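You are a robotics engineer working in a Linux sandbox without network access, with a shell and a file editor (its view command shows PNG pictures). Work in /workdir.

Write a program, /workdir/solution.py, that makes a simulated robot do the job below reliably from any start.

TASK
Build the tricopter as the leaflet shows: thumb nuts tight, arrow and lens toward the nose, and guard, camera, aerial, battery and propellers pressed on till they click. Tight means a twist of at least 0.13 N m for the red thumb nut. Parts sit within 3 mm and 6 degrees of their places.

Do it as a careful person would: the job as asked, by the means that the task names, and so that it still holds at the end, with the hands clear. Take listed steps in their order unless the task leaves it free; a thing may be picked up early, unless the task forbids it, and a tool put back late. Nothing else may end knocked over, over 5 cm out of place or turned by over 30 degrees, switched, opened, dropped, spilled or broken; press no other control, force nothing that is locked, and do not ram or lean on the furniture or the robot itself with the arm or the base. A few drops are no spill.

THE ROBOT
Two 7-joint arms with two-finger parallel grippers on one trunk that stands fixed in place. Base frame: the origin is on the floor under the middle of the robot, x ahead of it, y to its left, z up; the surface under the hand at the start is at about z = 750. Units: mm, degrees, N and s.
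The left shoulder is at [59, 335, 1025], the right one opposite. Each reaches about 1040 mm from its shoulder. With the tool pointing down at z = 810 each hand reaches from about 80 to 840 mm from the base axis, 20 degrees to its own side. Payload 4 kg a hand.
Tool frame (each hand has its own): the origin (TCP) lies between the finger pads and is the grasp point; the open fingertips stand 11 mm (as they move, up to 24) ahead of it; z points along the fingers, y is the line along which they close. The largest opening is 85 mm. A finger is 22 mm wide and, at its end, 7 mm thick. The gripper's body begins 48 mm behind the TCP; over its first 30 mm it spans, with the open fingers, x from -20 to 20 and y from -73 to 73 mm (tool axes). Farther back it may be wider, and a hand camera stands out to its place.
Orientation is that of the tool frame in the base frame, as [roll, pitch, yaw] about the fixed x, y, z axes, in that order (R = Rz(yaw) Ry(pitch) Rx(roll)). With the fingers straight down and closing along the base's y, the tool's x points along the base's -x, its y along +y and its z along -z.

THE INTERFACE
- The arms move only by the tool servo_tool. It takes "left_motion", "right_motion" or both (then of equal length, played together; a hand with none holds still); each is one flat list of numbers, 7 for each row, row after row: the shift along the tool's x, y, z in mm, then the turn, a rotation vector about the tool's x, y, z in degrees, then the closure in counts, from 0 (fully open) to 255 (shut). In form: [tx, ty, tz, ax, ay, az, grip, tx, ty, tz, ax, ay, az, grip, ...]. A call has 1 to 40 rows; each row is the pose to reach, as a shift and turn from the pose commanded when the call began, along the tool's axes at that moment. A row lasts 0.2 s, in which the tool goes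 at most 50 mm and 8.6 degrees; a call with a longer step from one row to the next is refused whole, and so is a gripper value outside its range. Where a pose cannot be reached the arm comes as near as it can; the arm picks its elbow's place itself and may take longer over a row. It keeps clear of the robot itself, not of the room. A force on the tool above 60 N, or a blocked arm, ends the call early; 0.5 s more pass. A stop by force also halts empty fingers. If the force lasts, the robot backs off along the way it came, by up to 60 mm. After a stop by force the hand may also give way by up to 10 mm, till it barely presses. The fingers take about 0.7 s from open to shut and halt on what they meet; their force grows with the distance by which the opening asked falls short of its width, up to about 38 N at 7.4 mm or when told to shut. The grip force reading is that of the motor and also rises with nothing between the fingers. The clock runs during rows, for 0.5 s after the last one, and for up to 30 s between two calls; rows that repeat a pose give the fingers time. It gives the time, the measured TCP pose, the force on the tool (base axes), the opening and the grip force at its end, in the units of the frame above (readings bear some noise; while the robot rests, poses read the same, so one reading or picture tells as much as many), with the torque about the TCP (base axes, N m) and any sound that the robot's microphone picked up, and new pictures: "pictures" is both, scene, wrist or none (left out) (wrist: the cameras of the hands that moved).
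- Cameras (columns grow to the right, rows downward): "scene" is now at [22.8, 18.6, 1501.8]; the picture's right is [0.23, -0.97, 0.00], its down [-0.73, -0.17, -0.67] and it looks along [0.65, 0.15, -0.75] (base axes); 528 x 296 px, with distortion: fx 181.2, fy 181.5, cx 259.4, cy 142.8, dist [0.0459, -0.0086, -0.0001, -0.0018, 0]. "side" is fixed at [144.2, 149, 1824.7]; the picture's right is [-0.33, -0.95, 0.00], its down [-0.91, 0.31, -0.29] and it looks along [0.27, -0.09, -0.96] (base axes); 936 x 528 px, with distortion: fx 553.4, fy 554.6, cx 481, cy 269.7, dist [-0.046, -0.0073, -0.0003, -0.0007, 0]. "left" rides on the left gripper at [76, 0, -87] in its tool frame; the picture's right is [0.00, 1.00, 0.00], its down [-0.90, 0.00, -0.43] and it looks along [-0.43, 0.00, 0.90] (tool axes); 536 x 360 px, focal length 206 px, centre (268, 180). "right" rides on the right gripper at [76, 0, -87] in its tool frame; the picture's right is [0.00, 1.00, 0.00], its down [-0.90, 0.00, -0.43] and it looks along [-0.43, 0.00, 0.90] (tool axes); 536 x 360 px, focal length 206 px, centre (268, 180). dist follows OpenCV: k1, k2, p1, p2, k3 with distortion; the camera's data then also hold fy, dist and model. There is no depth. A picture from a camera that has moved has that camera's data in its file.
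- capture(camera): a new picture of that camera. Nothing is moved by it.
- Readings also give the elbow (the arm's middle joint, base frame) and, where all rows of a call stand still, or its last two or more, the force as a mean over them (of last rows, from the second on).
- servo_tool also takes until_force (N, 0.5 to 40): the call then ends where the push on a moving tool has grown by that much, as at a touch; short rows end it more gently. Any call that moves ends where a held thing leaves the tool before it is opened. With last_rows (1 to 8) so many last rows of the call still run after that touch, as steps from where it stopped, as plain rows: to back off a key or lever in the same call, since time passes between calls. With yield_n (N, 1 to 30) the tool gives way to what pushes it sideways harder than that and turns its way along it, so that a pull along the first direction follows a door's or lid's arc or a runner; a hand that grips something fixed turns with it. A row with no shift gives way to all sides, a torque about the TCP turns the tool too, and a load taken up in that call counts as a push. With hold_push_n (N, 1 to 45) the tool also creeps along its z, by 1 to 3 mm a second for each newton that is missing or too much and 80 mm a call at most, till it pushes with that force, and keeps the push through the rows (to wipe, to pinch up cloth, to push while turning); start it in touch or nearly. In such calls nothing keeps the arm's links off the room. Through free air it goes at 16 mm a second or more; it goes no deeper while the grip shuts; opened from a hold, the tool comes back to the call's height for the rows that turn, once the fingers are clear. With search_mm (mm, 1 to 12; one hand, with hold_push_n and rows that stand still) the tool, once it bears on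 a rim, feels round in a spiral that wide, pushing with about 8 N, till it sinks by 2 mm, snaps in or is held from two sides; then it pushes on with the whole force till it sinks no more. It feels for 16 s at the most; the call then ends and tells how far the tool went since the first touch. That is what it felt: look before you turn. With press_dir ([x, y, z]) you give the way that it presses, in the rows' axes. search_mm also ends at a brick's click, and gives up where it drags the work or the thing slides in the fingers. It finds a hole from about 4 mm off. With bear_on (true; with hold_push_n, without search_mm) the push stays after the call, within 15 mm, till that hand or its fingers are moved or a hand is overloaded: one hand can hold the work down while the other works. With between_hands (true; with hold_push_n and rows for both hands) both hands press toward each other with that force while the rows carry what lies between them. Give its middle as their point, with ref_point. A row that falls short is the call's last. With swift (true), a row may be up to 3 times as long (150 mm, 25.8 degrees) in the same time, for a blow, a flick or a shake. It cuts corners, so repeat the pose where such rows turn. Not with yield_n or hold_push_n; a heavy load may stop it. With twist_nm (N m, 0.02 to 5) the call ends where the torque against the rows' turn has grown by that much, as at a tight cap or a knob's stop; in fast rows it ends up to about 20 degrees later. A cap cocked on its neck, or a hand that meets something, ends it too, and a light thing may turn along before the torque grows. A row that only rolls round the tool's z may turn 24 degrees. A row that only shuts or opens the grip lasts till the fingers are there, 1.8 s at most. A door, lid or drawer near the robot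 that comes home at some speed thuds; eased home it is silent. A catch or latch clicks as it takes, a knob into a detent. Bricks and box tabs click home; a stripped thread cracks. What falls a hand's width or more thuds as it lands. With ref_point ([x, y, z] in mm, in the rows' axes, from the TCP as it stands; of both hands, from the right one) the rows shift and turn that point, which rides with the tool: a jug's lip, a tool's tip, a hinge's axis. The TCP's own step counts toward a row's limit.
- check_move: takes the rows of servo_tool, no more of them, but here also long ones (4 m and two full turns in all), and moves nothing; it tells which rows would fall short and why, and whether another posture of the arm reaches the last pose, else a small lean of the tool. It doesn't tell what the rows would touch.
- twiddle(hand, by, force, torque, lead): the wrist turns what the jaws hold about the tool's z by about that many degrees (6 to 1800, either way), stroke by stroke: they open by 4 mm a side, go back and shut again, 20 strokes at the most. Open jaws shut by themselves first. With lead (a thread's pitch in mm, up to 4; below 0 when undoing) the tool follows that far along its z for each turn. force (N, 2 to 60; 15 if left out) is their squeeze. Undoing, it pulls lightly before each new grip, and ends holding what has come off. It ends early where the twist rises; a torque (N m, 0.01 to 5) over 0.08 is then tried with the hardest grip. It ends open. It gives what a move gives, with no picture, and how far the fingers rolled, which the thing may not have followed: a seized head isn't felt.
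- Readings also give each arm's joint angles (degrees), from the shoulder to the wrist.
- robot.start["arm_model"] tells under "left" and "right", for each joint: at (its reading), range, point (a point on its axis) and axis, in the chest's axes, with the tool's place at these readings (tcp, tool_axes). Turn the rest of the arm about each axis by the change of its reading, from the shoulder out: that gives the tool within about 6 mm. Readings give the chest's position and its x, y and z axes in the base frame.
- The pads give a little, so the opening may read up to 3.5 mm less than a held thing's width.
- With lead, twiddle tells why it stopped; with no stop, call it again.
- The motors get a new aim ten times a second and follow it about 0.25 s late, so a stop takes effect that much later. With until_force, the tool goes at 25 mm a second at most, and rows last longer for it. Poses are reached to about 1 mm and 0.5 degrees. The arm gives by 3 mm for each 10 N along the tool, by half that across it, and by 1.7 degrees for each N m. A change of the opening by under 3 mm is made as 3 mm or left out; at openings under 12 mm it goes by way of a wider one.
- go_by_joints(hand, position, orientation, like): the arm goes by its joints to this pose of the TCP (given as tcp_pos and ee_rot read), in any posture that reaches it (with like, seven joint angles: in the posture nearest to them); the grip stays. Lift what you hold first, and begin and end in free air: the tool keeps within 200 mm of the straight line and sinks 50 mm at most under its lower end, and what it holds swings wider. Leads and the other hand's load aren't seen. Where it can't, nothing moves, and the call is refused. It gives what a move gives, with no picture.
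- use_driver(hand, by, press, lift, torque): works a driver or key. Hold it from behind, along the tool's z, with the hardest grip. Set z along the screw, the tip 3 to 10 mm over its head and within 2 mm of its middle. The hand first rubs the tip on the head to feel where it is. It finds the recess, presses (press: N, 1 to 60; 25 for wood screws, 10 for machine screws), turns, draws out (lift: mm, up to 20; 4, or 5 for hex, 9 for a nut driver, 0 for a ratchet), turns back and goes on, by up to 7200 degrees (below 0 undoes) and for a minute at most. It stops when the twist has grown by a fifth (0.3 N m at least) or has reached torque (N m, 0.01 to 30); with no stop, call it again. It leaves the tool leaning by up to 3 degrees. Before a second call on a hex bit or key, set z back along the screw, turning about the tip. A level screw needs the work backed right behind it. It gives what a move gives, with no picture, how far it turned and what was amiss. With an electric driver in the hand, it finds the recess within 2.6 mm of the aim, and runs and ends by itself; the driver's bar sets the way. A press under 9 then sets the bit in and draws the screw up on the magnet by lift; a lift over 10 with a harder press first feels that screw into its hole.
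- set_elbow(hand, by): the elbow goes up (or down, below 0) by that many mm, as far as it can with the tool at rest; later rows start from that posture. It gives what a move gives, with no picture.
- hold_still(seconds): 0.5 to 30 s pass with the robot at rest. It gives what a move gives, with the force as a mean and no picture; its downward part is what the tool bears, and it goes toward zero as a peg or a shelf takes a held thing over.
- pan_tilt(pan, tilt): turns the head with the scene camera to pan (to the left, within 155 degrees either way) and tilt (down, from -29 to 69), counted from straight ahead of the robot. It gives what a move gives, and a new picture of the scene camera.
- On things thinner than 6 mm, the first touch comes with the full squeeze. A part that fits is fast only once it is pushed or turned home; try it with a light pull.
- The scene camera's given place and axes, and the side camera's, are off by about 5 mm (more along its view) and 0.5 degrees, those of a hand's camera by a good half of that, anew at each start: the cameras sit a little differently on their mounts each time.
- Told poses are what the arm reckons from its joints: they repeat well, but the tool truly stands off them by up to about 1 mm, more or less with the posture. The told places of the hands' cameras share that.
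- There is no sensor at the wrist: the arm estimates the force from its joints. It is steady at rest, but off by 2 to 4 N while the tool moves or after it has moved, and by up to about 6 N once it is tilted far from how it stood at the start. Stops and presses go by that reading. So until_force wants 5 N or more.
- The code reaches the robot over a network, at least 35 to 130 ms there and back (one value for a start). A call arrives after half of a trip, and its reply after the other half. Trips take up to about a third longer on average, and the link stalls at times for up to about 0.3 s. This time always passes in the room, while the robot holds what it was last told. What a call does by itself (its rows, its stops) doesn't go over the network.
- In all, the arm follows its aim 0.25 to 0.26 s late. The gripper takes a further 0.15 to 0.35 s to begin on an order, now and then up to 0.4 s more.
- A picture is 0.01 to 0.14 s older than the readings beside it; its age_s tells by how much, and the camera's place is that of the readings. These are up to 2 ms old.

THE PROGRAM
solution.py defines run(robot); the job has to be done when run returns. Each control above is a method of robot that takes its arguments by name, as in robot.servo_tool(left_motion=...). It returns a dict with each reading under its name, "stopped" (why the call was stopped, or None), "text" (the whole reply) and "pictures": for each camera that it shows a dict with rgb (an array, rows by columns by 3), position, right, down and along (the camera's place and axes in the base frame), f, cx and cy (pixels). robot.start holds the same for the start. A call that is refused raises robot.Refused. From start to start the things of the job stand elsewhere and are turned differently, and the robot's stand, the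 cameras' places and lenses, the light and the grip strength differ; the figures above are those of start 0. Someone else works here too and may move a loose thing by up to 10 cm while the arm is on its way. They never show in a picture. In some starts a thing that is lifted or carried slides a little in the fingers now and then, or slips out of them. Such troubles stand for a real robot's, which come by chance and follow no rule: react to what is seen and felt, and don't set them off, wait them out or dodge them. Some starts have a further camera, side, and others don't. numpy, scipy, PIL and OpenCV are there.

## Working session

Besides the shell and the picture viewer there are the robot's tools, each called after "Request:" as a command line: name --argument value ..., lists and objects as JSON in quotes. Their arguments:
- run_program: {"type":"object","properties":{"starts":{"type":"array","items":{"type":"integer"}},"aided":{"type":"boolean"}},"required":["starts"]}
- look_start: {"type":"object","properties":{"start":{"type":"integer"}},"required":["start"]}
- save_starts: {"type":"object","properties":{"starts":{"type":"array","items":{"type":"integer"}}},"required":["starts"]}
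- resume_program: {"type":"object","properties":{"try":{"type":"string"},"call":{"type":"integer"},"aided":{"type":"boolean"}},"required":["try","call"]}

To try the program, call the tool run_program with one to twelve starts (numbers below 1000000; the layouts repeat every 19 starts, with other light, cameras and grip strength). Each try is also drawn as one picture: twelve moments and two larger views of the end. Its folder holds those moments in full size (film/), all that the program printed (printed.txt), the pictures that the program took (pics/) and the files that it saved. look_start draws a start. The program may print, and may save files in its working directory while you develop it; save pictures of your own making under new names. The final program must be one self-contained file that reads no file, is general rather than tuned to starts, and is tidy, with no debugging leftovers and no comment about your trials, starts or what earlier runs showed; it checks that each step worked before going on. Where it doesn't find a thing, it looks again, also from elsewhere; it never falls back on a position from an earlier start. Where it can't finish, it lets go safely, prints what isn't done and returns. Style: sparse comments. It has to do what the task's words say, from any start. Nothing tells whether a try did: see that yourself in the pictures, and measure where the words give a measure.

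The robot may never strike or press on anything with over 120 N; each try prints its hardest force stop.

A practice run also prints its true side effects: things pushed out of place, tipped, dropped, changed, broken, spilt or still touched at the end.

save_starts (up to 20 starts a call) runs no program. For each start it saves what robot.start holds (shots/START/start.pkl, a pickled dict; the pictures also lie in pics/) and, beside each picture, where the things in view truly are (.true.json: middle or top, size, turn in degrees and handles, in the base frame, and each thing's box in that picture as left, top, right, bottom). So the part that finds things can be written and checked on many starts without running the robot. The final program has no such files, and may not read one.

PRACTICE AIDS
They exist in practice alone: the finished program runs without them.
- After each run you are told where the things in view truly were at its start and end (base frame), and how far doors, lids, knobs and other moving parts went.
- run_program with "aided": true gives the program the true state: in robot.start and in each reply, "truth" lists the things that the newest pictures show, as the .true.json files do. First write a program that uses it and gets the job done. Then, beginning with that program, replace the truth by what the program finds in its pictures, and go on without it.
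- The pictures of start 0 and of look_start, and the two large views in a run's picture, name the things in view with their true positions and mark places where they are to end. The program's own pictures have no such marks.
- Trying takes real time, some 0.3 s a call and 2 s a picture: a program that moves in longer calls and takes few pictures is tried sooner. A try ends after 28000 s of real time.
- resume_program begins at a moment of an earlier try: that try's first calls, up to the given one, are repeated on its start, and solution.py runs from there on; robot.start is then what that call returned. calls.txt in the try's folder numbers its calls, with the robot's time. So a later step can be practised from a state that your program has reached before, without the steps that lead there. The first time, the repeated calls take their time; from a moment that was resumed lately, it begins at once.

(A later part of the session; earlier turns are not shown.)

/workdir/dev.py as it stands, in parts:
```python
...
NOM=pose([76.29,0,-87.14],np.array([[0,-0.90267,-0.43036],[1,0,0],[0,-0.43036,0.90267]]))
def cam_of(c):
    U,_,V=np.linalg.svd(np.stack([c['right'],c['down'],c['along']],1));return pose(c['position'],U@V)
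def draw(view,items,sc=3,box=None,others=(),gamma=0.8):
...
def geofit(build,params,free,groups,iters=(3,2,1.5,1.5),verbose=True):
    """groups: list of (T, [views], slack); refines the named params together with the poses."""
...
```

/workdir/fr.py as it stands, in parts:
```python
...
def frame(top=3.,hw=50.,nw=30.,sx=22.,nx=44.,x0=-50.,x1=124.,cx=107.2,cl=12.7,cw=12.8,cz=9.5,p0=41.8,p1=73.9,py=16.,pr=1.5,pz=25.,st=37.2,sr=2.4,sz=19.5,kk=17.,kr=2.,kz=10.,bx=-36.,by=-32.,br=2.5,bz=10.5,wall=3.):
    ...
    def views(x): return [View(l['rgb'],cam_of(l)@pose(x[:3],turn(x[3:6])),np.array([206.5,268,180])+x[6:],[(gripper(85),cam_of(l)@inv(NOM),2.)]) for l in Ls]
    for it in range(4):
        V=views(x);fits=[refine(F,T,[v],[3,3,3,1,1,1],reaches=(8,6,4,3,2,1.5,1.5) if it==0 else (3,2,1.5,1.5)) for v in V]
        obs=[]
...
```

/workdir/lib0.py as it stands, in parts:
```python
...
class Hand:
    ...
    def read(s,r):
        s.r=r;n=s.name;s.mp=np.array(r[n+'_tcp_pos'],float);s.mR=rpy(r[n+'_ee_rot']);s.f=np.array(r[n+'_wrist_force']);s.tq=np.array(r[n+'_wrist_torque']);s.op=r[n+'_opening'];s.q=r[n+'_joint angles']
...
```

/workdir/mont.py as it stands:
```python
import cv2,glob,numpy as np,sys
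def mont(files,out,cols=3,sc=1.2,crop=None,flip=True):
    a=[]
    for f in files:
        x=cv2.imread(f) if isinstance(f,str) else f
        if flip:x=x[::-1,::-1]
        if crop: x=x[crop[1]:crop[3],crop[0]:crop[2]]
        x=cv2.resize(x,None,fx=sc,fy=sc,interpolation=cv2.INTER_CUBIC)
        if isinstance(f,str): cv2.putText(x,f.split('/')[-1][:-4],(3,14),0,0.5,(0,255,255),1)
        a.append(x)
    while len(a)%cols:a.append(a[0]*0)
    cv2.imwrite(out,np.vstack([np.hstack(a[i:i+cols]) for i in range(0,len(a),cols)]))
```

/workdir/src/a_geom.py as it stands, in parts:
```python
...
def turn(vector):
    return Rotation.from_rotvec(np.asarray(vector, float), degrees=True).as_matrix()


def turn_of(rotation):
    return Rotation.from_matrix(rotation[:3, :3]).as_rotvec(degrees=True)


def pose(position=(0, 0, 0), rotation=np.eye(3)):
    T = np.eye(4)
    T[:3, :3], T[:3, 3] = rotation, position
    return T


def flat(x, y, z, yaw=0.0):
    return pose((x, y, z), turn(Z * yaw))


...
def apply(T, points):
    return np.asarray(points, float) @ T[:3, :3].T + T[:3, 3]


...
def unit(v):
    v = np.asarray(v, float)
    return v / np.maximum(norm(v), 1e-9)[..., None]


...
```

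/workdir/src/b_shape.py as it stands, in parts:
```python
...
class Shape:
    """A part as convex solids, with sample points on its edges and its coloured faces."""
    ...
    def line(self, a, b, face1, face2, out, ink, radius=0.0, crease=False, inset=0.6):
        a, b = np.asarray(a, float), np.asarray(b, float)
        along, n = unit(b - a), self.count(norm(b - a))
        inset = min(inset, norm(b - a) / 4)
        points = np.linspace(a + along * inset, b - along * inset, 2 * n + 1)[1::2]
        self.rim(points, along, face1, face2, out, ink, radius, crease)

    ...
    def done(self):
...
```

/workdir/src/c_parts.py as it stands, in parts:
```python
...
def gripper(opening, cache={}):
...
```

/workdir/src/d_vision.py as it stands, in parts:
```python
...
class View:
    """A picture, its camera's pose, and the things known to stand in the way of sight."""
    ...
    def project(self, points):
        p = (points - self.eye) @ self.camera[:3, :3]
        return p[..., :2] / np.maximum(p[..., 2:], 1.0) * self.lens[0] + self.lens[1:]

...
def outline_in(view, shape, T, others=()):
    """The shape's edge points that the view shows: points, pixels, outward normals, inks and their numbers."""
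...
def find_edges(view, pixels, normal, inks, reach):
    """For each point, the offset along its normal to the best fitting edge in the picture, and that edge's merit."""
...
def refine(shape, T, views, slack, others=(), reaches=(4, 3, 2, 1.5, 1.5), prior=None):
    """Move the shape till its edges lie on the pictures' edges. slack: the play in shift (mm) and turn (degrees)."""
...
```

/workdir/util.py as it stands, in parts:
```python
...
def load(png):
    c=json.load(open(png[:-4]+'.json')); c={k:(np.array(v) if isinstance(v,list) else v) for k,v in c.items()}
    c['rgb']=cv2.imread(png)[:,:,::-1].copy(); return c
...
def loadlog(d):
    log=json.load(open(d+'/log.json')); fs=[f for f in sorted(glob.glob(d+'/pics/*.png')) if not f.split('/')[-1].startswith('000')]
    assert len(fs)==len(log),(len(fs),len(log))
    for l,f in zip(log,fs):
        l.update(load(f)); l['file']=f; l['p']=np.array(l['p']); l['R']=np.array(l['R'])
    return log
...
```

View /tmp/a.png

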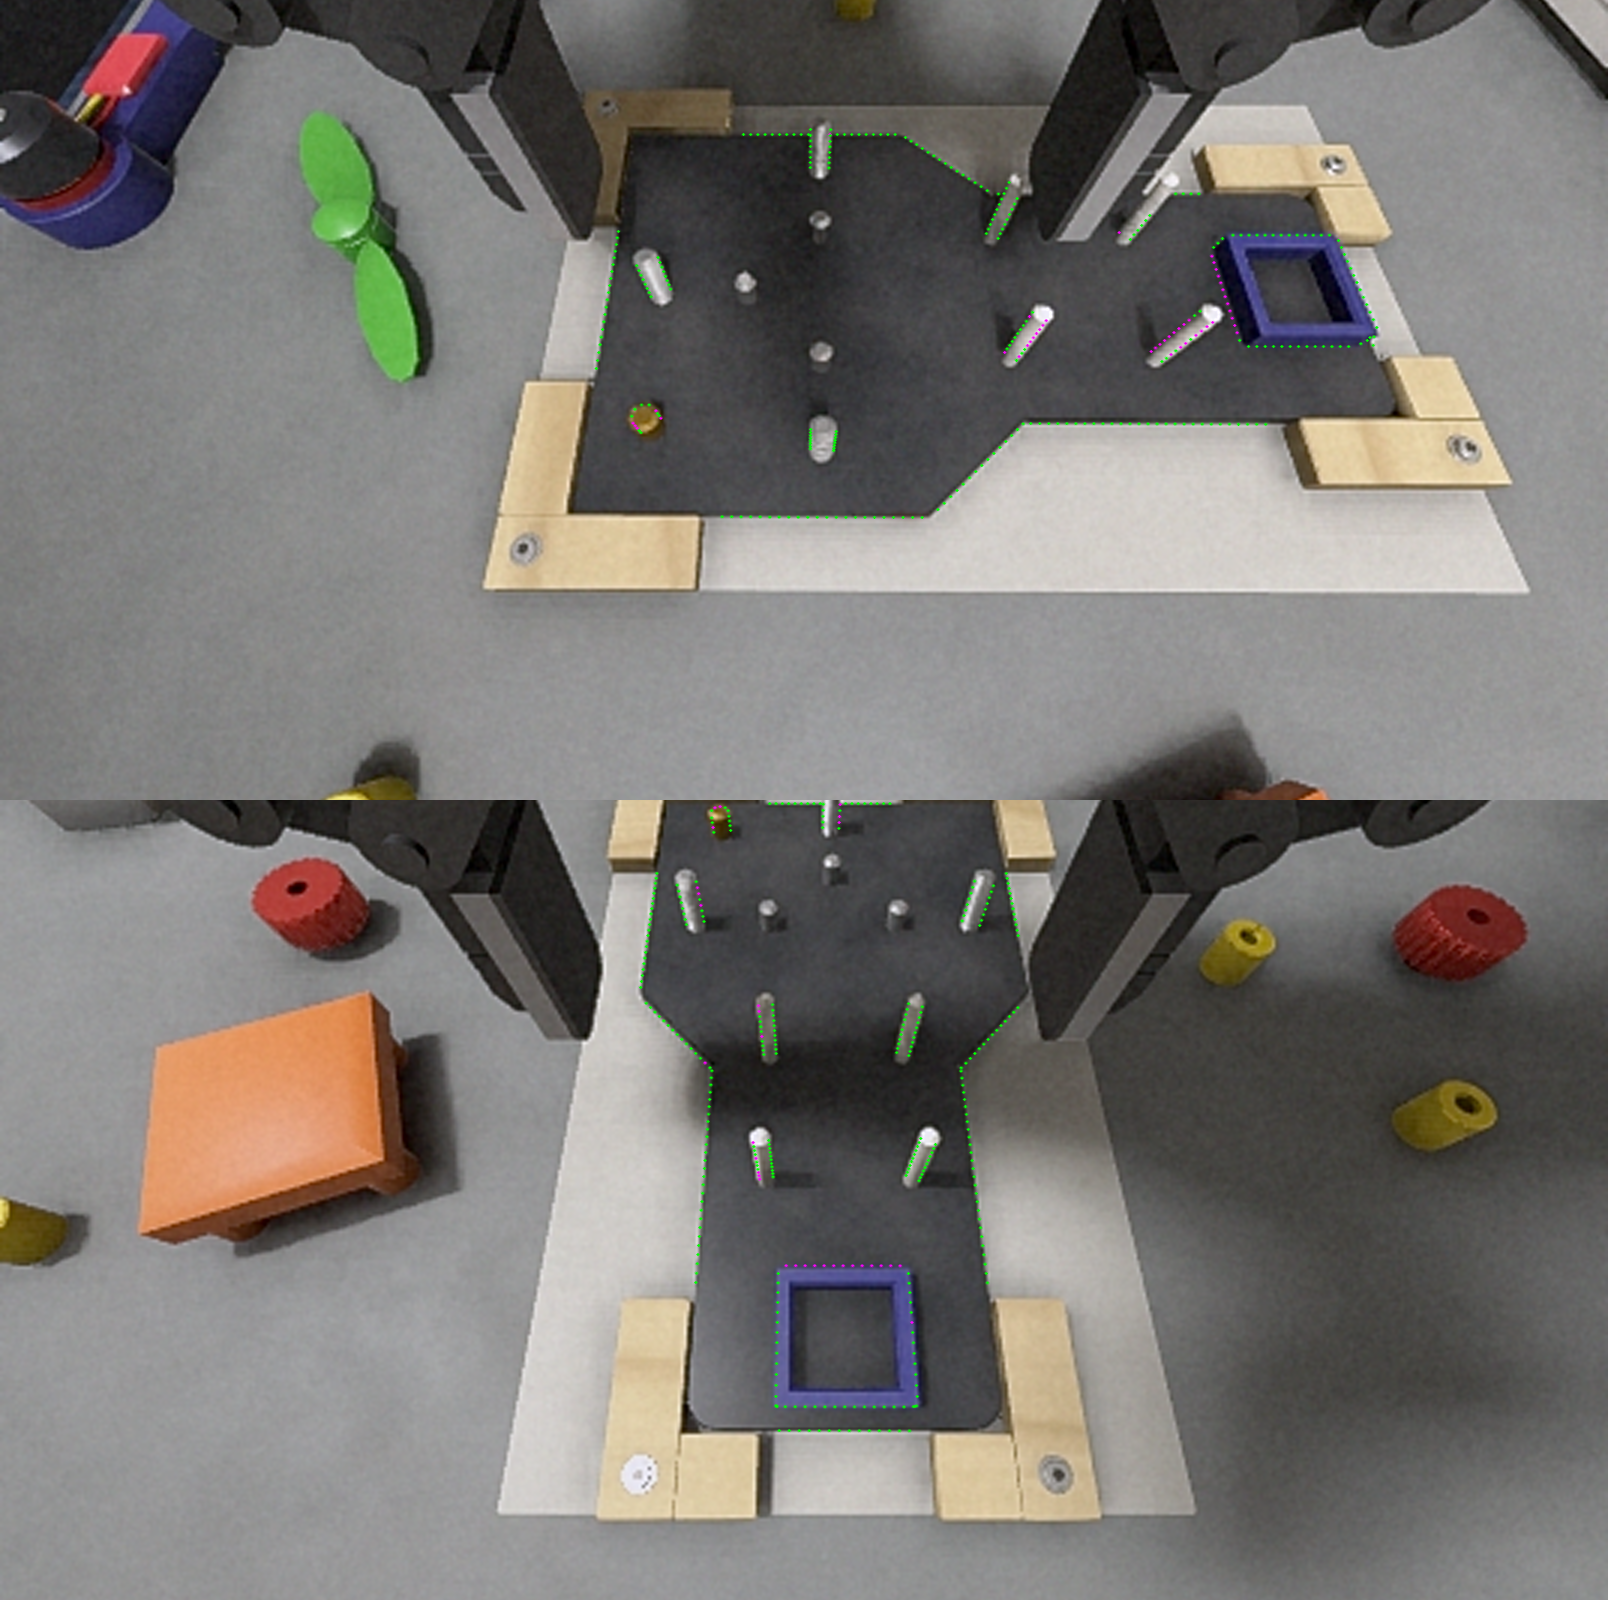

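```bash
cd /workdir; cat > fr2.py <<'E'
exec(open('fr.py').read().split("if __name__")[0])
log=util.loadlog('runs/004_start0');cal=pickle.load(open('cal0.pkl','rb'));out={}
p={k:v for k,v in zip(frame.__code__.co_varnames,frame.__defaults__)};p.update(pr=1.8,sr=2.5,br=3,p0=42,p1=74,st=37,cx=107.7,cl=12.3,cw=13)
for top in (3,4):
 for hand in ('left','right'):
  for freek in (0,1):
    p['top']=top;p['cz']=top+6.5;p['pz']=top+22;p['sz']=top+16;p['bz']=top+7;F=frame(**p)
    Ls=[l for l in log if l['hand']==hand and l['tag']=='frame'];x=cal[hand].copy();T=flat(501.5,30,754-top,0.15)
    for it in range(2):
        V=[View(l['rgb'],cam_of(l)@pose(x[:3],turn(x[3:6])),np.array([206.5,268,180])+x[6:],[(gripper(85),cam_of(l)@inv(NOM),2.)]) for l in Ls]
        fits=[refine(F,T,[v],[3,3,3,1,1,1],reaches=(3,2,1.5)) for v in V];obs=[]
        for v,f in zip(V,fits):
            P,px,n,inks,_=outline_in(v,F,f.T);o,m=find_edges(v,px,n,inks,1.5);obs.append((apply(inv(f.T),P),px+n*o[:,None],n,m))
        def res(y):
            r=[]
            for i,(v,l,(P,q,n,m)) in enumerate(zip(V,Ls,obs)):
                e=y[13+6*i:][:6]
                Tn=pose(T[:3,3]+y[9:12]+e[:3],turn(e[3:]+[0,0,y[12]])@T[:3,:3])
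                v.camera=cam_of(l)@pose(y[:3],turn(y[3:6]));v.lens=np.array([206.5,268,180])+y[6:9]
                r+=[((v.project(apply(Tn,P))-q)*n).sum(1)*m,e/[.2,.2,.2,.05,.05,.05]*0.5]
            return np.r_[np.concatenate(r),(y[6:9]-[0,-.5,-.5])*(0.01 if freek else 100)]
        s=least_squares(res,np.r_[x,np.zeros(4+6*len(V))],loss='soft_l1',f_scale=0.4,max_nfev=12);x=s.x[:9];T=pose(T[:3,3]+s.x[9:12],turn([0,0,s.x[12]])@T[:3,:3])
    print(top,hand,x,T[:3,3],round(s.cost,1),np.std(s.x[13:].reshape(-1,6),0),np.std([turn_of(f.T@inv(T)) for f in fits],0));out[top,hand,freek]=x
    if freek: geofit(frame,p,['top','cx','cl','cw','cz','p0','p1','py','st','x0','x1','nw'],[(T,[v],[.3,.3,.3,.05,.05,.05]) for f,v in zip(fits,V)])
pickle.dump(out,open('cal1.pkl','wb'))
E
time python3 fr2.py
```

```text
3 left [ 1.66  0.28  0.9   0.22  0.25 -0.12 -0.   -0.5  -0.5 ] [501.7   29.89 751.18] 156.6 [0.17 0.1  0.17 0.02 0.06 0.03] [0.1  0.11 0.04]
3 left [ 1.52  0.14  3.73  0.76  0.25 -0.15 -4.12 -0.68 -2.74] [501.7   29.88 751.39] 151.8 [0.16 0.13 0.22 0.02 0.08 0.02] [0.1  0.11 0.04]
top=2.99(0.05) cx=107.72(0.04) cl=12.36(0.03) cw=13.02(0.03) cz=9.53(0.08) p0=42.00(0.03) p1=74.11(0.04) py=16.03(0.02) st=37.05(0.03) x0=-49.99(0.04) x1=124.15(0.05) nw=30.00(0.02) inl 0.86
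3 right [ 1.6   1.6   0.2   0.25  0.14 -0.08 -0.   -0.5  -0.5 ] [501.12  30.35 750.85] 178.5 [0.21 0.13 0.11 0.02 0.03 0.03] [0.17 0.1  0.06]
3 right [ 1.47  1.49  3.03  0.87  0.13 -0.11 -4.34 -0.72 -3.12] [501.1   30.32 751.26] 169.2 [0.2  0.16 0.2  0.02 0.06 0.03] [0.16 0.13 0.06]
top=2.98(0.05) cx=107.71(0.05) cl=12.15(0.04) cw=12.99(0.03) cz=9.61(0.08) p0=42.12(0.03) p1=74.20(0.05) py=16.00(0.02) st=37.04(0.03) x0=-49.99(0.03) x1=124.05(0.08) nw=29.94(0.02) inl 0.86
4 left [ 1.67  0.21  0.46  0.14  0.24 -0.14 -0.   -0.5  -0.5 ] [501.7   29.89 750.66] 181.3 [0.14 0.1  0.16 0.08 0.08 0.03] [0.16 0.13 0.04]
4 left [ 1.5  -0.11  4.21  0.95  0.25 -0.18 -5.64 -0.73 -4.11] [501.69  29.89 751.07] 161.2 [0.15 0.14 0.29 0.04 0.11 0.03] [0.12 0.15 0.05]
top=3.88(0.04) cx=107.86(0.04) cl=12.43(0.03) cw=13.06(0.03) cz=10.23(0.08) p0=42.06(0.03) p1=74.23(0.04) py=16.04(0.02) st=37.10(0.03) x0=-50.01(0.04) x1=124.30(0.06) nw=29.97(0.02) inl 0.86
4 right [ 1.58  1.61 -0.31  0.18  0.15 -0.11 -0.   -0.5  -0.5 ] [501.13  30.35 750.39] 211.7 [0.22 0.13 0.11 0.12 0.04 0.03] [0.23 0.12 0.06]
4 right [ 1.38  1.32  3.61  1.07  0.11 -0.15 -6.06 -0.92 -4.43] [501.1   30.32 751.01] 195.3 [0.21 0.16 0.28 0.08 0.08 0.03] [0.2  0.17 0.09]
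top=3.83(0.04) cx=107.84(0.05) cl=12.22(0.04) cw=13.05(0.03) cz=10.30(0.08) p0=42.17(0.03) p1=74.33(0.05) py=16.02(0.02) st=37.10(0.03) x0=-50.02(0.03) x1=124.20(0.08) nw=29.91(0.02) inl 0.86
real	1m15.628s
user	1m39.873s
sys	0m0.473s
```

```bash
cd /workdir; cat > gr.py <<'E'
exec(open('dev.py').read())
log=util.loadlog('runs/004_start0');cal=pickle.load(open('cal1.pkl','rb'))
LENS=np.array([206.5,267.5,179.5])
x=cal[3,'left',0];C=NOM@pose(x[:3],turn(x[3:6]))
def bp(Xp,Yp,ax,val):
    d=C[:3,:3]@np.r_[(np.array([535.5-Xp/6,359.5-Yp/6])-LENS[1:])/LENS[0],1];return C[:3,3]+d*(val-C[ax,3])/d[ax]
seg=dict(A=((1072,400),(1192,675),0,-11),B=((1201,745),(1182,862),1,42.5),C=((1105,880),(1160,880),0,11),D=((845,590),(945,720),0,7.5),E=((1135,65),(1012,335),0,19.5),F=((20,70),(310,390),0,13.5),G=((1350,228),(1490,228),2,-63),H=((1510,226),(1635,187),2,-63),I=((1338,180),(1340,220),2,-63),K=((760,10),(735,165),0,19.5))
for k,(a,b,ax,val) in seg.items(): print(k,bp(*a,ax,val),bp(*b,ax,val))
for p in ((1160,68),(1215,122),(1320,170)):print(bp(*p,0,30),bp(*p,0,37.5))
print(bp(905,587,0,11),bp(980,587,0,11))
E
python3 gr.py
```

```text
A [-11.    42.85 -23.57] [-11.    42.6    5.32]
B [-6.45 42.5  10.08] [ 7.13 42.5  10.61]
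C [11.   48.13  7.95] [11.   43.09  7.94]
D [  7.5   55.76 -22.52] [ 7.5  55.18 -9.27]
E [ 19.5   20.33 -59.8 ] [ 19.5   29.86 -49.  ]
F [ 13.5   70.69 -56.83] [ 13.5   72.3  -41.94]
G [ 35.38   9.88 -63.  ] [ 35.38   5.54 -63.  ]
H [ 35.28   4.92 -63.  ] [ 33.26   1.03 -63.  ]
I [ 32.87  10.5  -63.  ] [ 34.97  10.23 -63.  ]
K [ 19.5   33.83 -61.59] [ 19.5   38.19 -56.27]
[ 30.    16.07 -64.7 ] [ 37.5   13.7  -68.28]
[ 30.    14.77 -63.18] [ 37.5   12.62 -67.01]
[ 30.    11.64 -61.74] [ 37.5  10.  -65.8]
[ 11.    48.84 -26.06] [ 11.    43.84 -26.07]
```

```bash
cd /workdir; cat > gr2.py <<'E'
exec(open('dev.py').read())
log=util.loadlog('runs/004_start0');cal=pickle.load(open('cal1.pkl','rb'))
LENS=np.array([206.5,267.5,179.5])
def jaws(Ax=-11.,Ay=42.6,Bz=10.5,By=42.6,Cx=10.,Cz=9.5,Dx=7.5,Dy=55.6,Dy2=55.3,Ex=19.5,Ey=20.3,Ey2=29.9,Fx=13.5,Fy=70.7,Fy2=72.3,Gx=35.4,Gz=-63.,Hx=33.3,Kx=19.5,Ky=33.8,Ky2=38.2,Iy=10.3):
    s=Shape(0.7)
    for a,b,out in (((Ax,Ay,-23),(Ax,Ay,5),-X-Y),((-6,By,Bz),(6,By,Bz),Z-Y),((Cx,43.5,Cz),(Cx,48,Cz),X+Z),((Dx,Dy,-22.5),(Dx,Dy2,-9.3),Y),
        ((Ex,Ey,-59.8),(Ex,Ey2,-49),Z-Y),((Fx,Fy,-56.8),(Fx,Fy2,-42),Y),((Gx,5.6,Gz),(Gx,9.8,Gz),X+Z),((Gx,5,Gz),(Hx,1,Gz),X+Z)):
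        for sg in (1,-1):
            m=np.array([1,sg,1]);n=unit([1,0,-1]);s.line(a*m,b*m,n,n,out*m,'dark',inset=0)
    return s.done()
groups=[]
for st in range(1,19):
    d=pickle.load(open(f'shots/{st}/start.pkl','rb'))
    for h in ('left','right'):
        v=View(d['pictures'][h]['rgb'],NOM,LENS);groups.append([np.eye(4),[v],[2,2,2,.3,.3,.3]])
J=jaws()
def calib(J,views):
    best=None
    for dx,dy in itertools.product((-3,0,3),(-3,0,3)):
        f=refine(J,pose([dx,dy,0]),views,[3,3,3,.4,.4,.4],reaches=(10,7,5,3,2,1.5,1.5),prior=np.eye(4))
        if best is None or f.score>best.score:best=f
    return best
ref={}
for h in ('left','right'):
    x=cal[3,h,0];C=NOM@pose(x[:3],turn(x[3:6]));ref[h]=NOM@inv(C)
    vs=[View(l['rgb'],NOM,LENS) for l in log if l['hand']==h and l['op']>84 and l['tag'] in('nut','arm','board','guard','plate')][:8]
    groups.append([ref[h],vs,[.05,.05,.05,.01,.01,.01]])
p={k:v for k,v in zip(jaws.__code__.co_varnames,jaws.__defaults__)}
for g in groups[:-2]:g[0]=calib(J,g[1]).T
for it in range(2):
    p,Ts=geofit(jaws,p,[k for k in p if k not in('Kx','Ky','Ky2','Iy')],groups,iters=(2,1.5,1.5))
    J=jaws(**p);fs=[calib(J,g[1]) for g in groups]
    E=np.array([np.r_[(inv(f.T)@NOM)[:3,3]-NOM[:3,3],turn_of(inv(f.T))] for f in fs])
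    print('mean',E[:-2].mean(0),'sd',E[:-2].std(0),np.round([f.edges for f in fs],2))
    for h,f in zip(('left','right'),fs[-2:]):
        D=f.T@inv(ref[h]);print(h,D[:3,3],turn_of(D),f.spread)
    for g,f in zip(groups[:-2],fs):g[0]=f.T
for h,g in zip(('left','right'),groups[-2:]):
    for v in g[1][:5]:
        D=calib(J,[v]).T@inv(ref[h]);print(h,D[:3,3],turn_of(D))
print(E[:8])
mont([draw(groups[-1][1][0],[(J,fs[-1].T)])],'/tmp/a.png',1,1,(0,0,1608,500))
pickle.dump(p,open('jaws.pkl','wb'))
E
time python3 gr2.py
```

```text
Ax=-9.06(0.36) Ay=41.78(0.18) Bz=9.49(0.51) By=42.03(0.22) Cx=9.37(0.39) Cz=9.63(0.56) Dx=8.08(0.29) Dy=55.15(0.24) Dy2=55.06(0.24) Ex=20.64(0.28) Ey=20.41(0.02) Ey2=29.65(0.02) Fx=12.43(0.27) Fy=71.62(0.29) Fy2=73.42(0.29) Gx=31.68(0.29) Gz=-60.76(0.17) Hx=29.50(0.31) inl 0.87
mean [ 0.19  0.02  0.46 -0.02 -0.12  0.02] sd [2.13 1.15 1.99 0.18 0.35 0.24] [0.98 0.83 0.97 0.99 0.98 0.96 0.97 0.98 0.91 0.99 0.89 0.99 0.98 0.99 0.91 0.95 0.98 0.94 0.78 0.88 1.   0.98 0.87 0.9  0.84 0.99 0.98 1.   0.94 0.99 0.93
 0.97 0.51 0.88 0.94 0.9  0.87 0.92]
left [0.09 0.08 0.26] [-0.    0.19  0.03] [0.04 0.02 0.03 0.04 0.05 0.02]
right [ 0.21  0.04 -0.77] [ 0.12  0.41 -0.02] [0.03 0.02 0.03 0.03 0.04 0.02]
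Ax=-8.61(0.36) Ay=41.58(0.18) Bz=8.32(0.52) By=41.52(0.22) Cx=9.39(0.39) Cz=9.80(0.57) Dx=8.27(0.29) Dy=55.03(0.24) Dy2=54.95(0.24) Ex=20.79(0.27) Ey=20.39(0.02) Ey2=29.64(0.02) Fx=12.36(0.27) Fy=71.66(0.29) Fy2=73.48(0.29) Gx=28.92(0.28) Gz=-59.17(0.17) Hx=26.52(0.31) inl 0.87
mean [ 0.19  0.03  0.46 -0.02 -0.1   0.03] sd [2.08 1.22 2.04 0.17 0.27 0.21] [0.98 0.9  0.98 0.98 0.98 0.94 0.96 0.98 0.94 0.98 0.9  0.99 0.98 0.99 0.9  0.96 0.98 0.94 0.78 0.88 0.99 0.97 0.87 0.91 0.84 0.99 0.99 1.   0.91 0.98 0.94
 0.97 0.51 0.93 0.98 0.91 0.87 0.92]
left [0.02 0.09 0.2 ] [-0.01  0.09  0.03] [0.04 0.02 0.03 0.04 0.05 0.02]
right [ 0.14  0.05 -0.84] [ 0.1   0.3  -0.02] [0.03 0.02 0.03 0.03 0.04 0.02]
left [0.06 0.07 0.21] [0.03 0.17 0.01]
left [0.07 0.14 0.22] [-0.08  0.11  0.04]
left [-0.13 -0.12  0.8 ] [-0.4  -0.38 -0.45]
left [0.05 0.07 0.23] [0.01 0.18 0.01]
left [-0.04  0.    0.49] [-0.19 -0.09 -0.16]
right [ 0.15  0.06 -0.85] [ 0.11  0.32 -0.02]
right [ 0.17  0.07 -0.85] [ 0.08  0.31 -0.03]
right [ 0.13  0.04 -0.81] [ 0.1   0.35 -0.06]
right [ 0.08  0.06 -0.85] [ 0.07  0.19 -0.02]
right [ 0.16  0.08 -0.85] [ 0.02  0.31 -0.01]
[[-2.97 -0.83  3.09  0.09 -0.02  0.6 ]
 [-0.4   0.3  -4.96 -0.2  -0.55  0.11]
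 [ 0.13 -2.01  0.12  0.02  0.07  0.28]
 [ 2.32 -0.45 -1.68  0.1  -0.73  0.05]
 [ 4.38  1.82 -2.18 -0.04 -0.28 -0.06]
 [-0.94  0.73  4.18 -0.09  0.76 -0.15]
 [ 4.74  1.97 -0.47 -0.14 -0.4   0.16]
 [-1.13 -2.51  0.9   0.25  0.01  0.17]]
real	0m32.834s
user	0m33.834s
sys	0m0.541s
```

View /tmp/a.png

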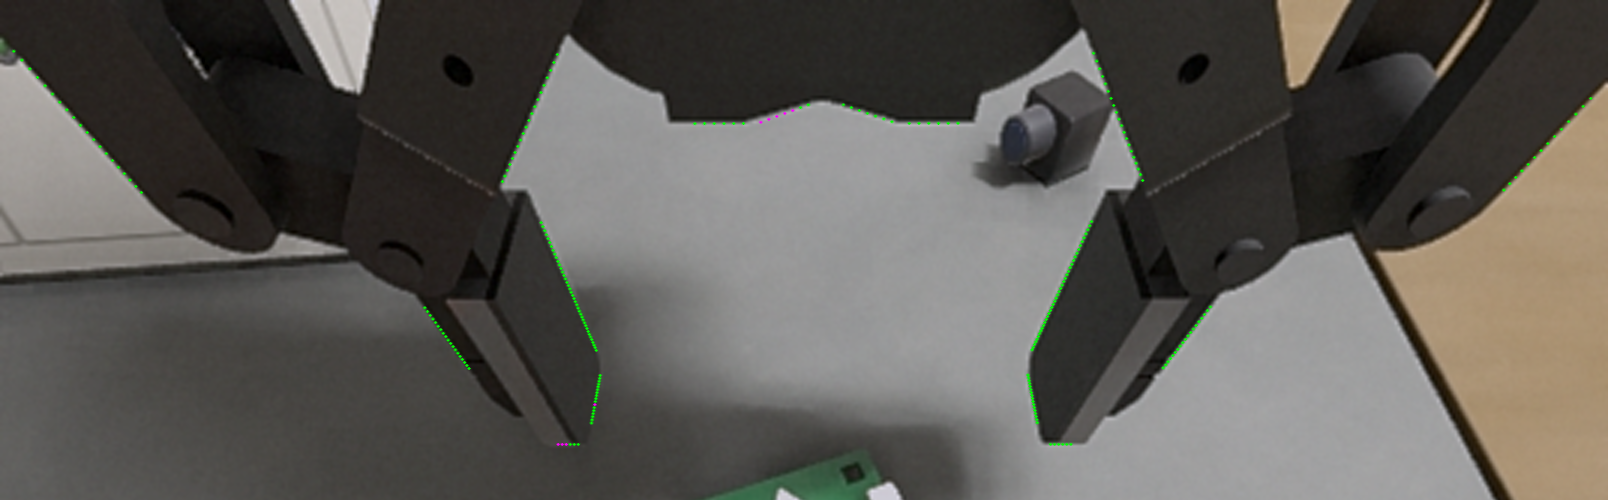

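```bash
cd /workdir; python3 - <<'E'
s=open('gr2.py').read()
s=s.replace("k not in('Kx','Ky','Ky2','Iy')","k not in('Kx','Ky','Ky2','Iy','Ax','By','Ex','Fx','Dx','Cx')").replace("range(2):\n    p,Ts","range(4):\n    p,Ts").replace("[.05,.05,.05,.01,.01,.01]","[.15,.15,.6,.08,.1,.05]").replace("Gx=35.4,Gz=-63.,Hx=33.3","Gx=24.,Gz=-56.3,Hx=21.3").replace("(Gx,5.6,Gz),(Gx,9.8,Gz)","(Gx,Gy+1,Gz),(Gx,Gy+5.5,Gz)").replace("(Gx,5,Gz),(Hx,1,Gz)","(Gx,Gy,Gz),(Hx,1.5,Gz)").replace("Iy=10.3","Iy=10.3,Gy=6.3")
s=s.replace("    print('mean'","    if it==3:print('mean'").replace("print(E[:8])","").replace("        D=f.T@inv(ref[h]);print","        D=f.T@inv(ref[h])\n        if it==3:print").replace("g[1][:5]","g[1][:0]")
s+="\npickle.dump({h:inv(f.T)@NOM for h,f in zip(('left','right'),fs[-2:])},open('mount0.pkl','wb'))\n"
open('gr2.py','w').write(s)
E
python3 gr2.py; cat >> dev.py <<'E'
LENS=np.array([206.5,267.5,179.5])
def views0(tag,hand=None):
    M=pickle.load(open('/workdir/mount0.pkl','rb'));out=[]
    for l in util.loadlog('/workdir/runs/004_start0'):
        if l['tag']==tag and hand in(None,l['hand']):
            tool=cam_of(l)@inv(NOM);out.append(View(l['rgb'],tool@M[l['hand']],LENS,[(gripper(85),tool,2.)]))
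    return out
def crops(V,P,h,sc,items=(),cols=3,out='/tmp/a.png'):
    ims=[draw(v,items if isinstance(items,(list,tuple)) else items(i),sc,(v.project(np.array(P,float)),h))[::-1,::-1] for i,v in enumerate(V)]
    if out: mont(ims,out,cols,1,flip=False)
    return ims
E
python3 - <<'E'
exec(open('dev.py').read())
a=crops(views0('arm'),[457,322,765],105,3,out=None)
b=crops(views0('plate'),[564,321,755],105,3,out=None)
mont([a[0],a[1],a[5],b[0],b[4],b[5]],'/tmp/a.png',3,1,flip=False)
E
```

```text
Ay=42.77(0.03) Bz=10.52(0.12) Cz=8.54(0.14) Dy=55.70(0.04) Dy2=55.57(0.04) Ey=20.61(0.11) Ey2=29.85(0.11) Fy=70.67(0.06) Fy2=72.43(0.06) Gx=17.65(0.23) Gz=-52.87(0.18) Hx=14.89(0.24) Gy=7.11(0.06) inl 0.94
Ay=42.78(0.03) Bz=10.51(0.12) Cz=8.62(0.14) Dy=55.70(0.04) Dy2=55.60(0.04) Ey=20.66(0.11) Ey2=29.91(0.11) Fy=70.58(0.06) Fy2=72.40(0.06) Gx=15.42(0.20) Gz=-51.66(0.17) Hx=12.55(0.21) Gy=7.36(0.05) inl 0.95
Ay=42.78(0.03) Bz=10.53(0.12) Cz=8.66(0.14) Dy=55.70(0.04) Dy2=55.60(0.04) Ey=20.68(0.11) Ey2=29.92(0.11) Fy=70.53(0.06) Fy2=72.36(0.06) Gx=14.59(0.20) Gz=-51.21(0.17) Hx=11.68(0.21) Gy=7.45(0.05) inl 0.95
Ay=42.78(0.03) Bz=10.55(0.12) Cz=8.69(0.14) Dy=55.69(0.04) Dy2=55.60(0.04) Ey=20.68(0.11) Ey2=29.92(0.11) Fy=70.51(0.06) Fy2=72.34(0.06) Gx=14.23(0.20) Gz=-51.00(0.17) Hx=11.29(0.21) Gy=7.49(0.05) inl 0.95
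mean [ 0.2   0.06  0.27 -0.01 -0.07  0.04] sd [1.98 1.32 2.67 0.18 0.21 0.17] [0.92 1.   0.99 0.99 0.98 0.99 1.   1.   0.96 1.   0.98 0.99 0.98 1.   1.   1.   0.98 0.99 0.81 0.96 1.   0.99 0.87 1.   0.85 1.   0.99 0.99 0.99 1.   0.99
 0.98 0.99 0.97 1.   1.   0.87 0.93]
left [-0.1   0.04  0.54] [ 0.03 -0.05  0.01] [0.04 0.02 0.03 0.04 0.06 0.02]
right [ 0.04  0.01 -0.46] [ 0.12  0.16 -0.04] [0.04 0.02 0.02 0.03 0.05 0.02]
```

View /tmp/a.png

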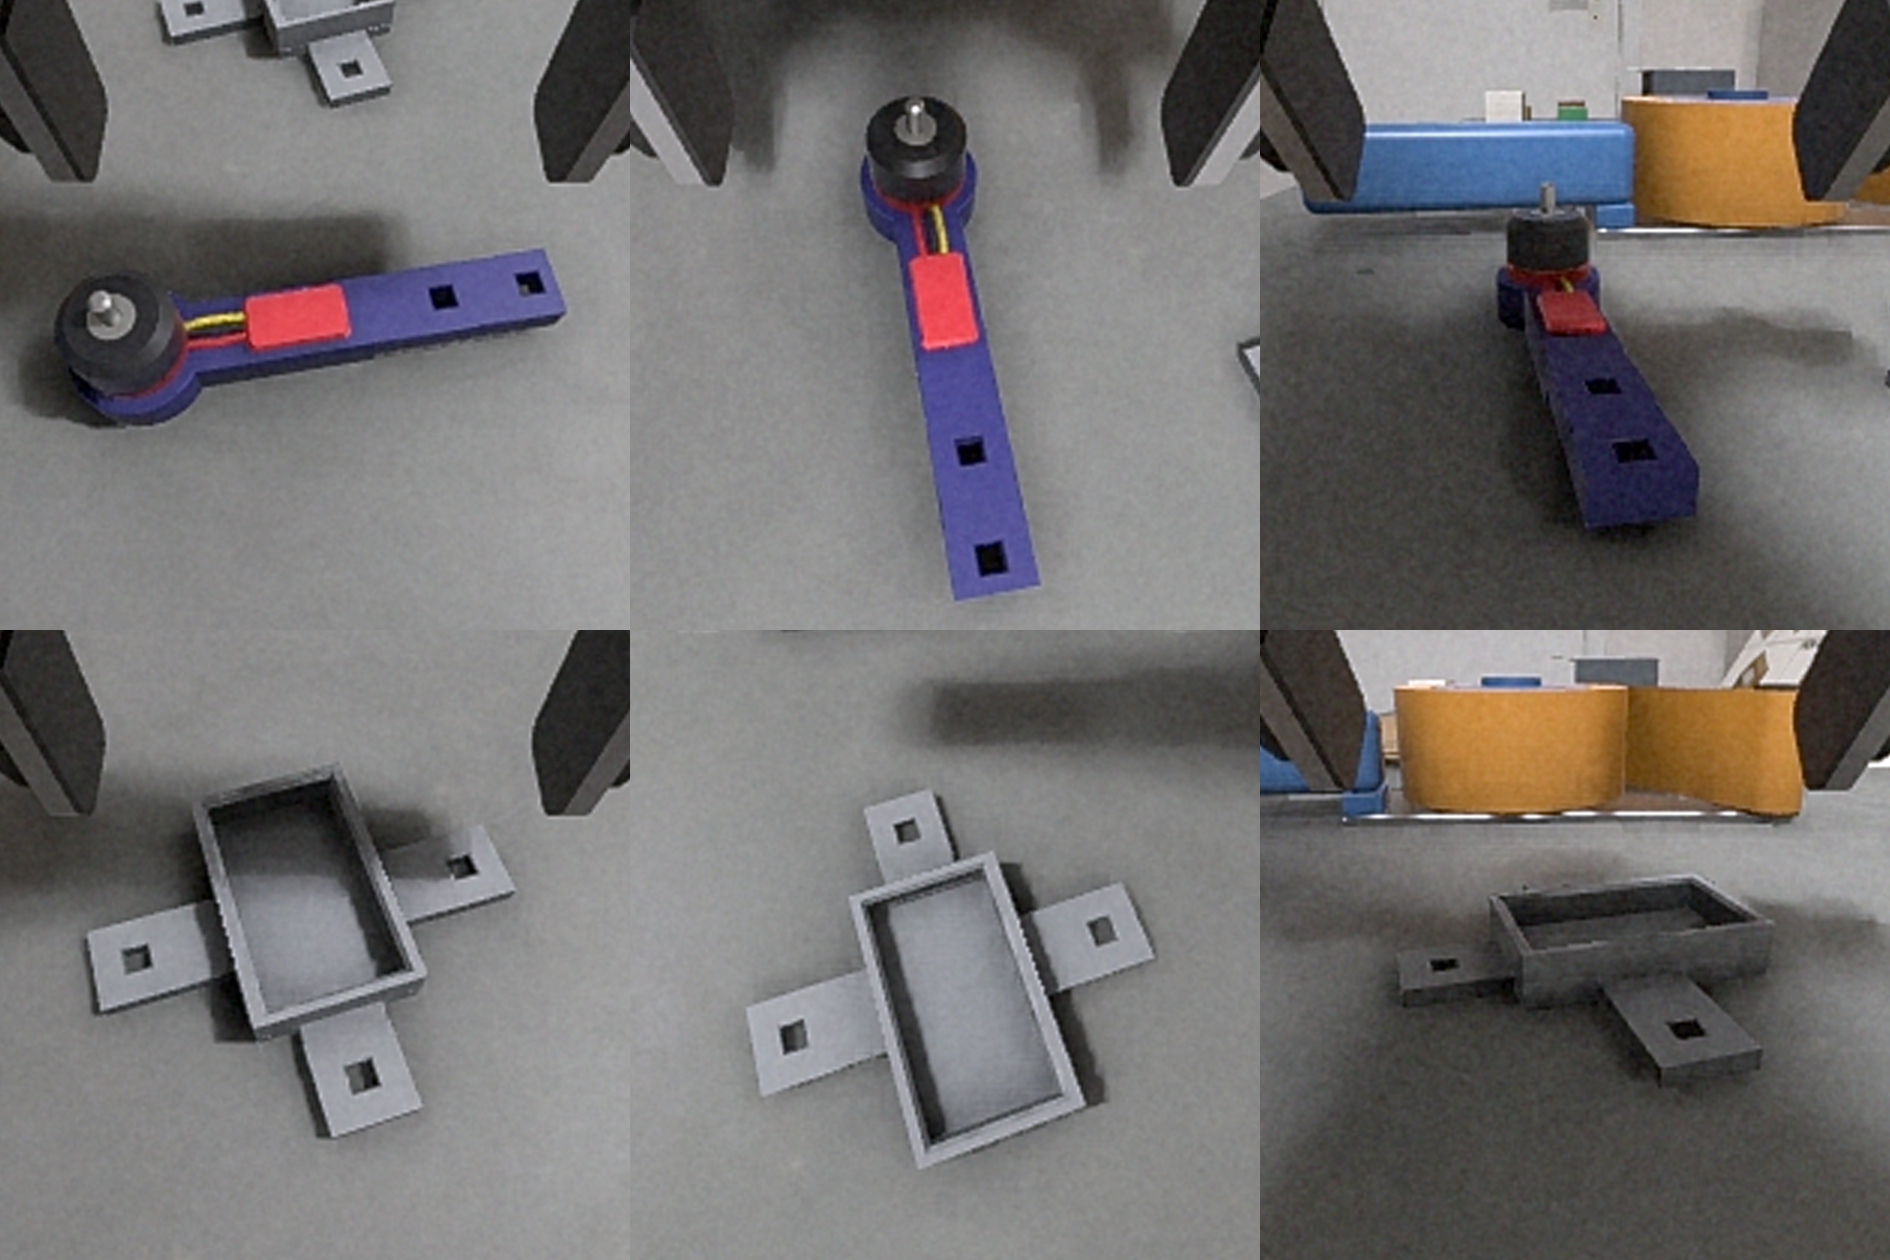

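```bash
cd /workdir; python3 - <<'E'
exec(open('dev.py').read())
ims=[]
for tag,P,idx in (('board',[640,-195,762],(0,4,5)),('guard',[562,-91,762],(0,4,5)),('batt',[434,-194,762],(0,4,5)),('aerial',[417,-249,756],(0,1,4)),('camera',[781,-267,760],(0,1,2,3,5,7)),('nut',[509,191,757],(0,5)),('nut',[512,135,757],(0,5)),('prop',[370,-140,757],(0,1))):
    V=views0(tag);h=55 if tag in('board','guard','batt','prop') else 33
    a=crops([V[i] for i in idx],P,h,165/h*1,out=None);ims+=[cv2.resize(np.ascontiguousarray(x),(320,320)) for x in a]
mont(ims,'/tmp/a.png',6,1,flip=False)
E
```

```text
(no output)
```

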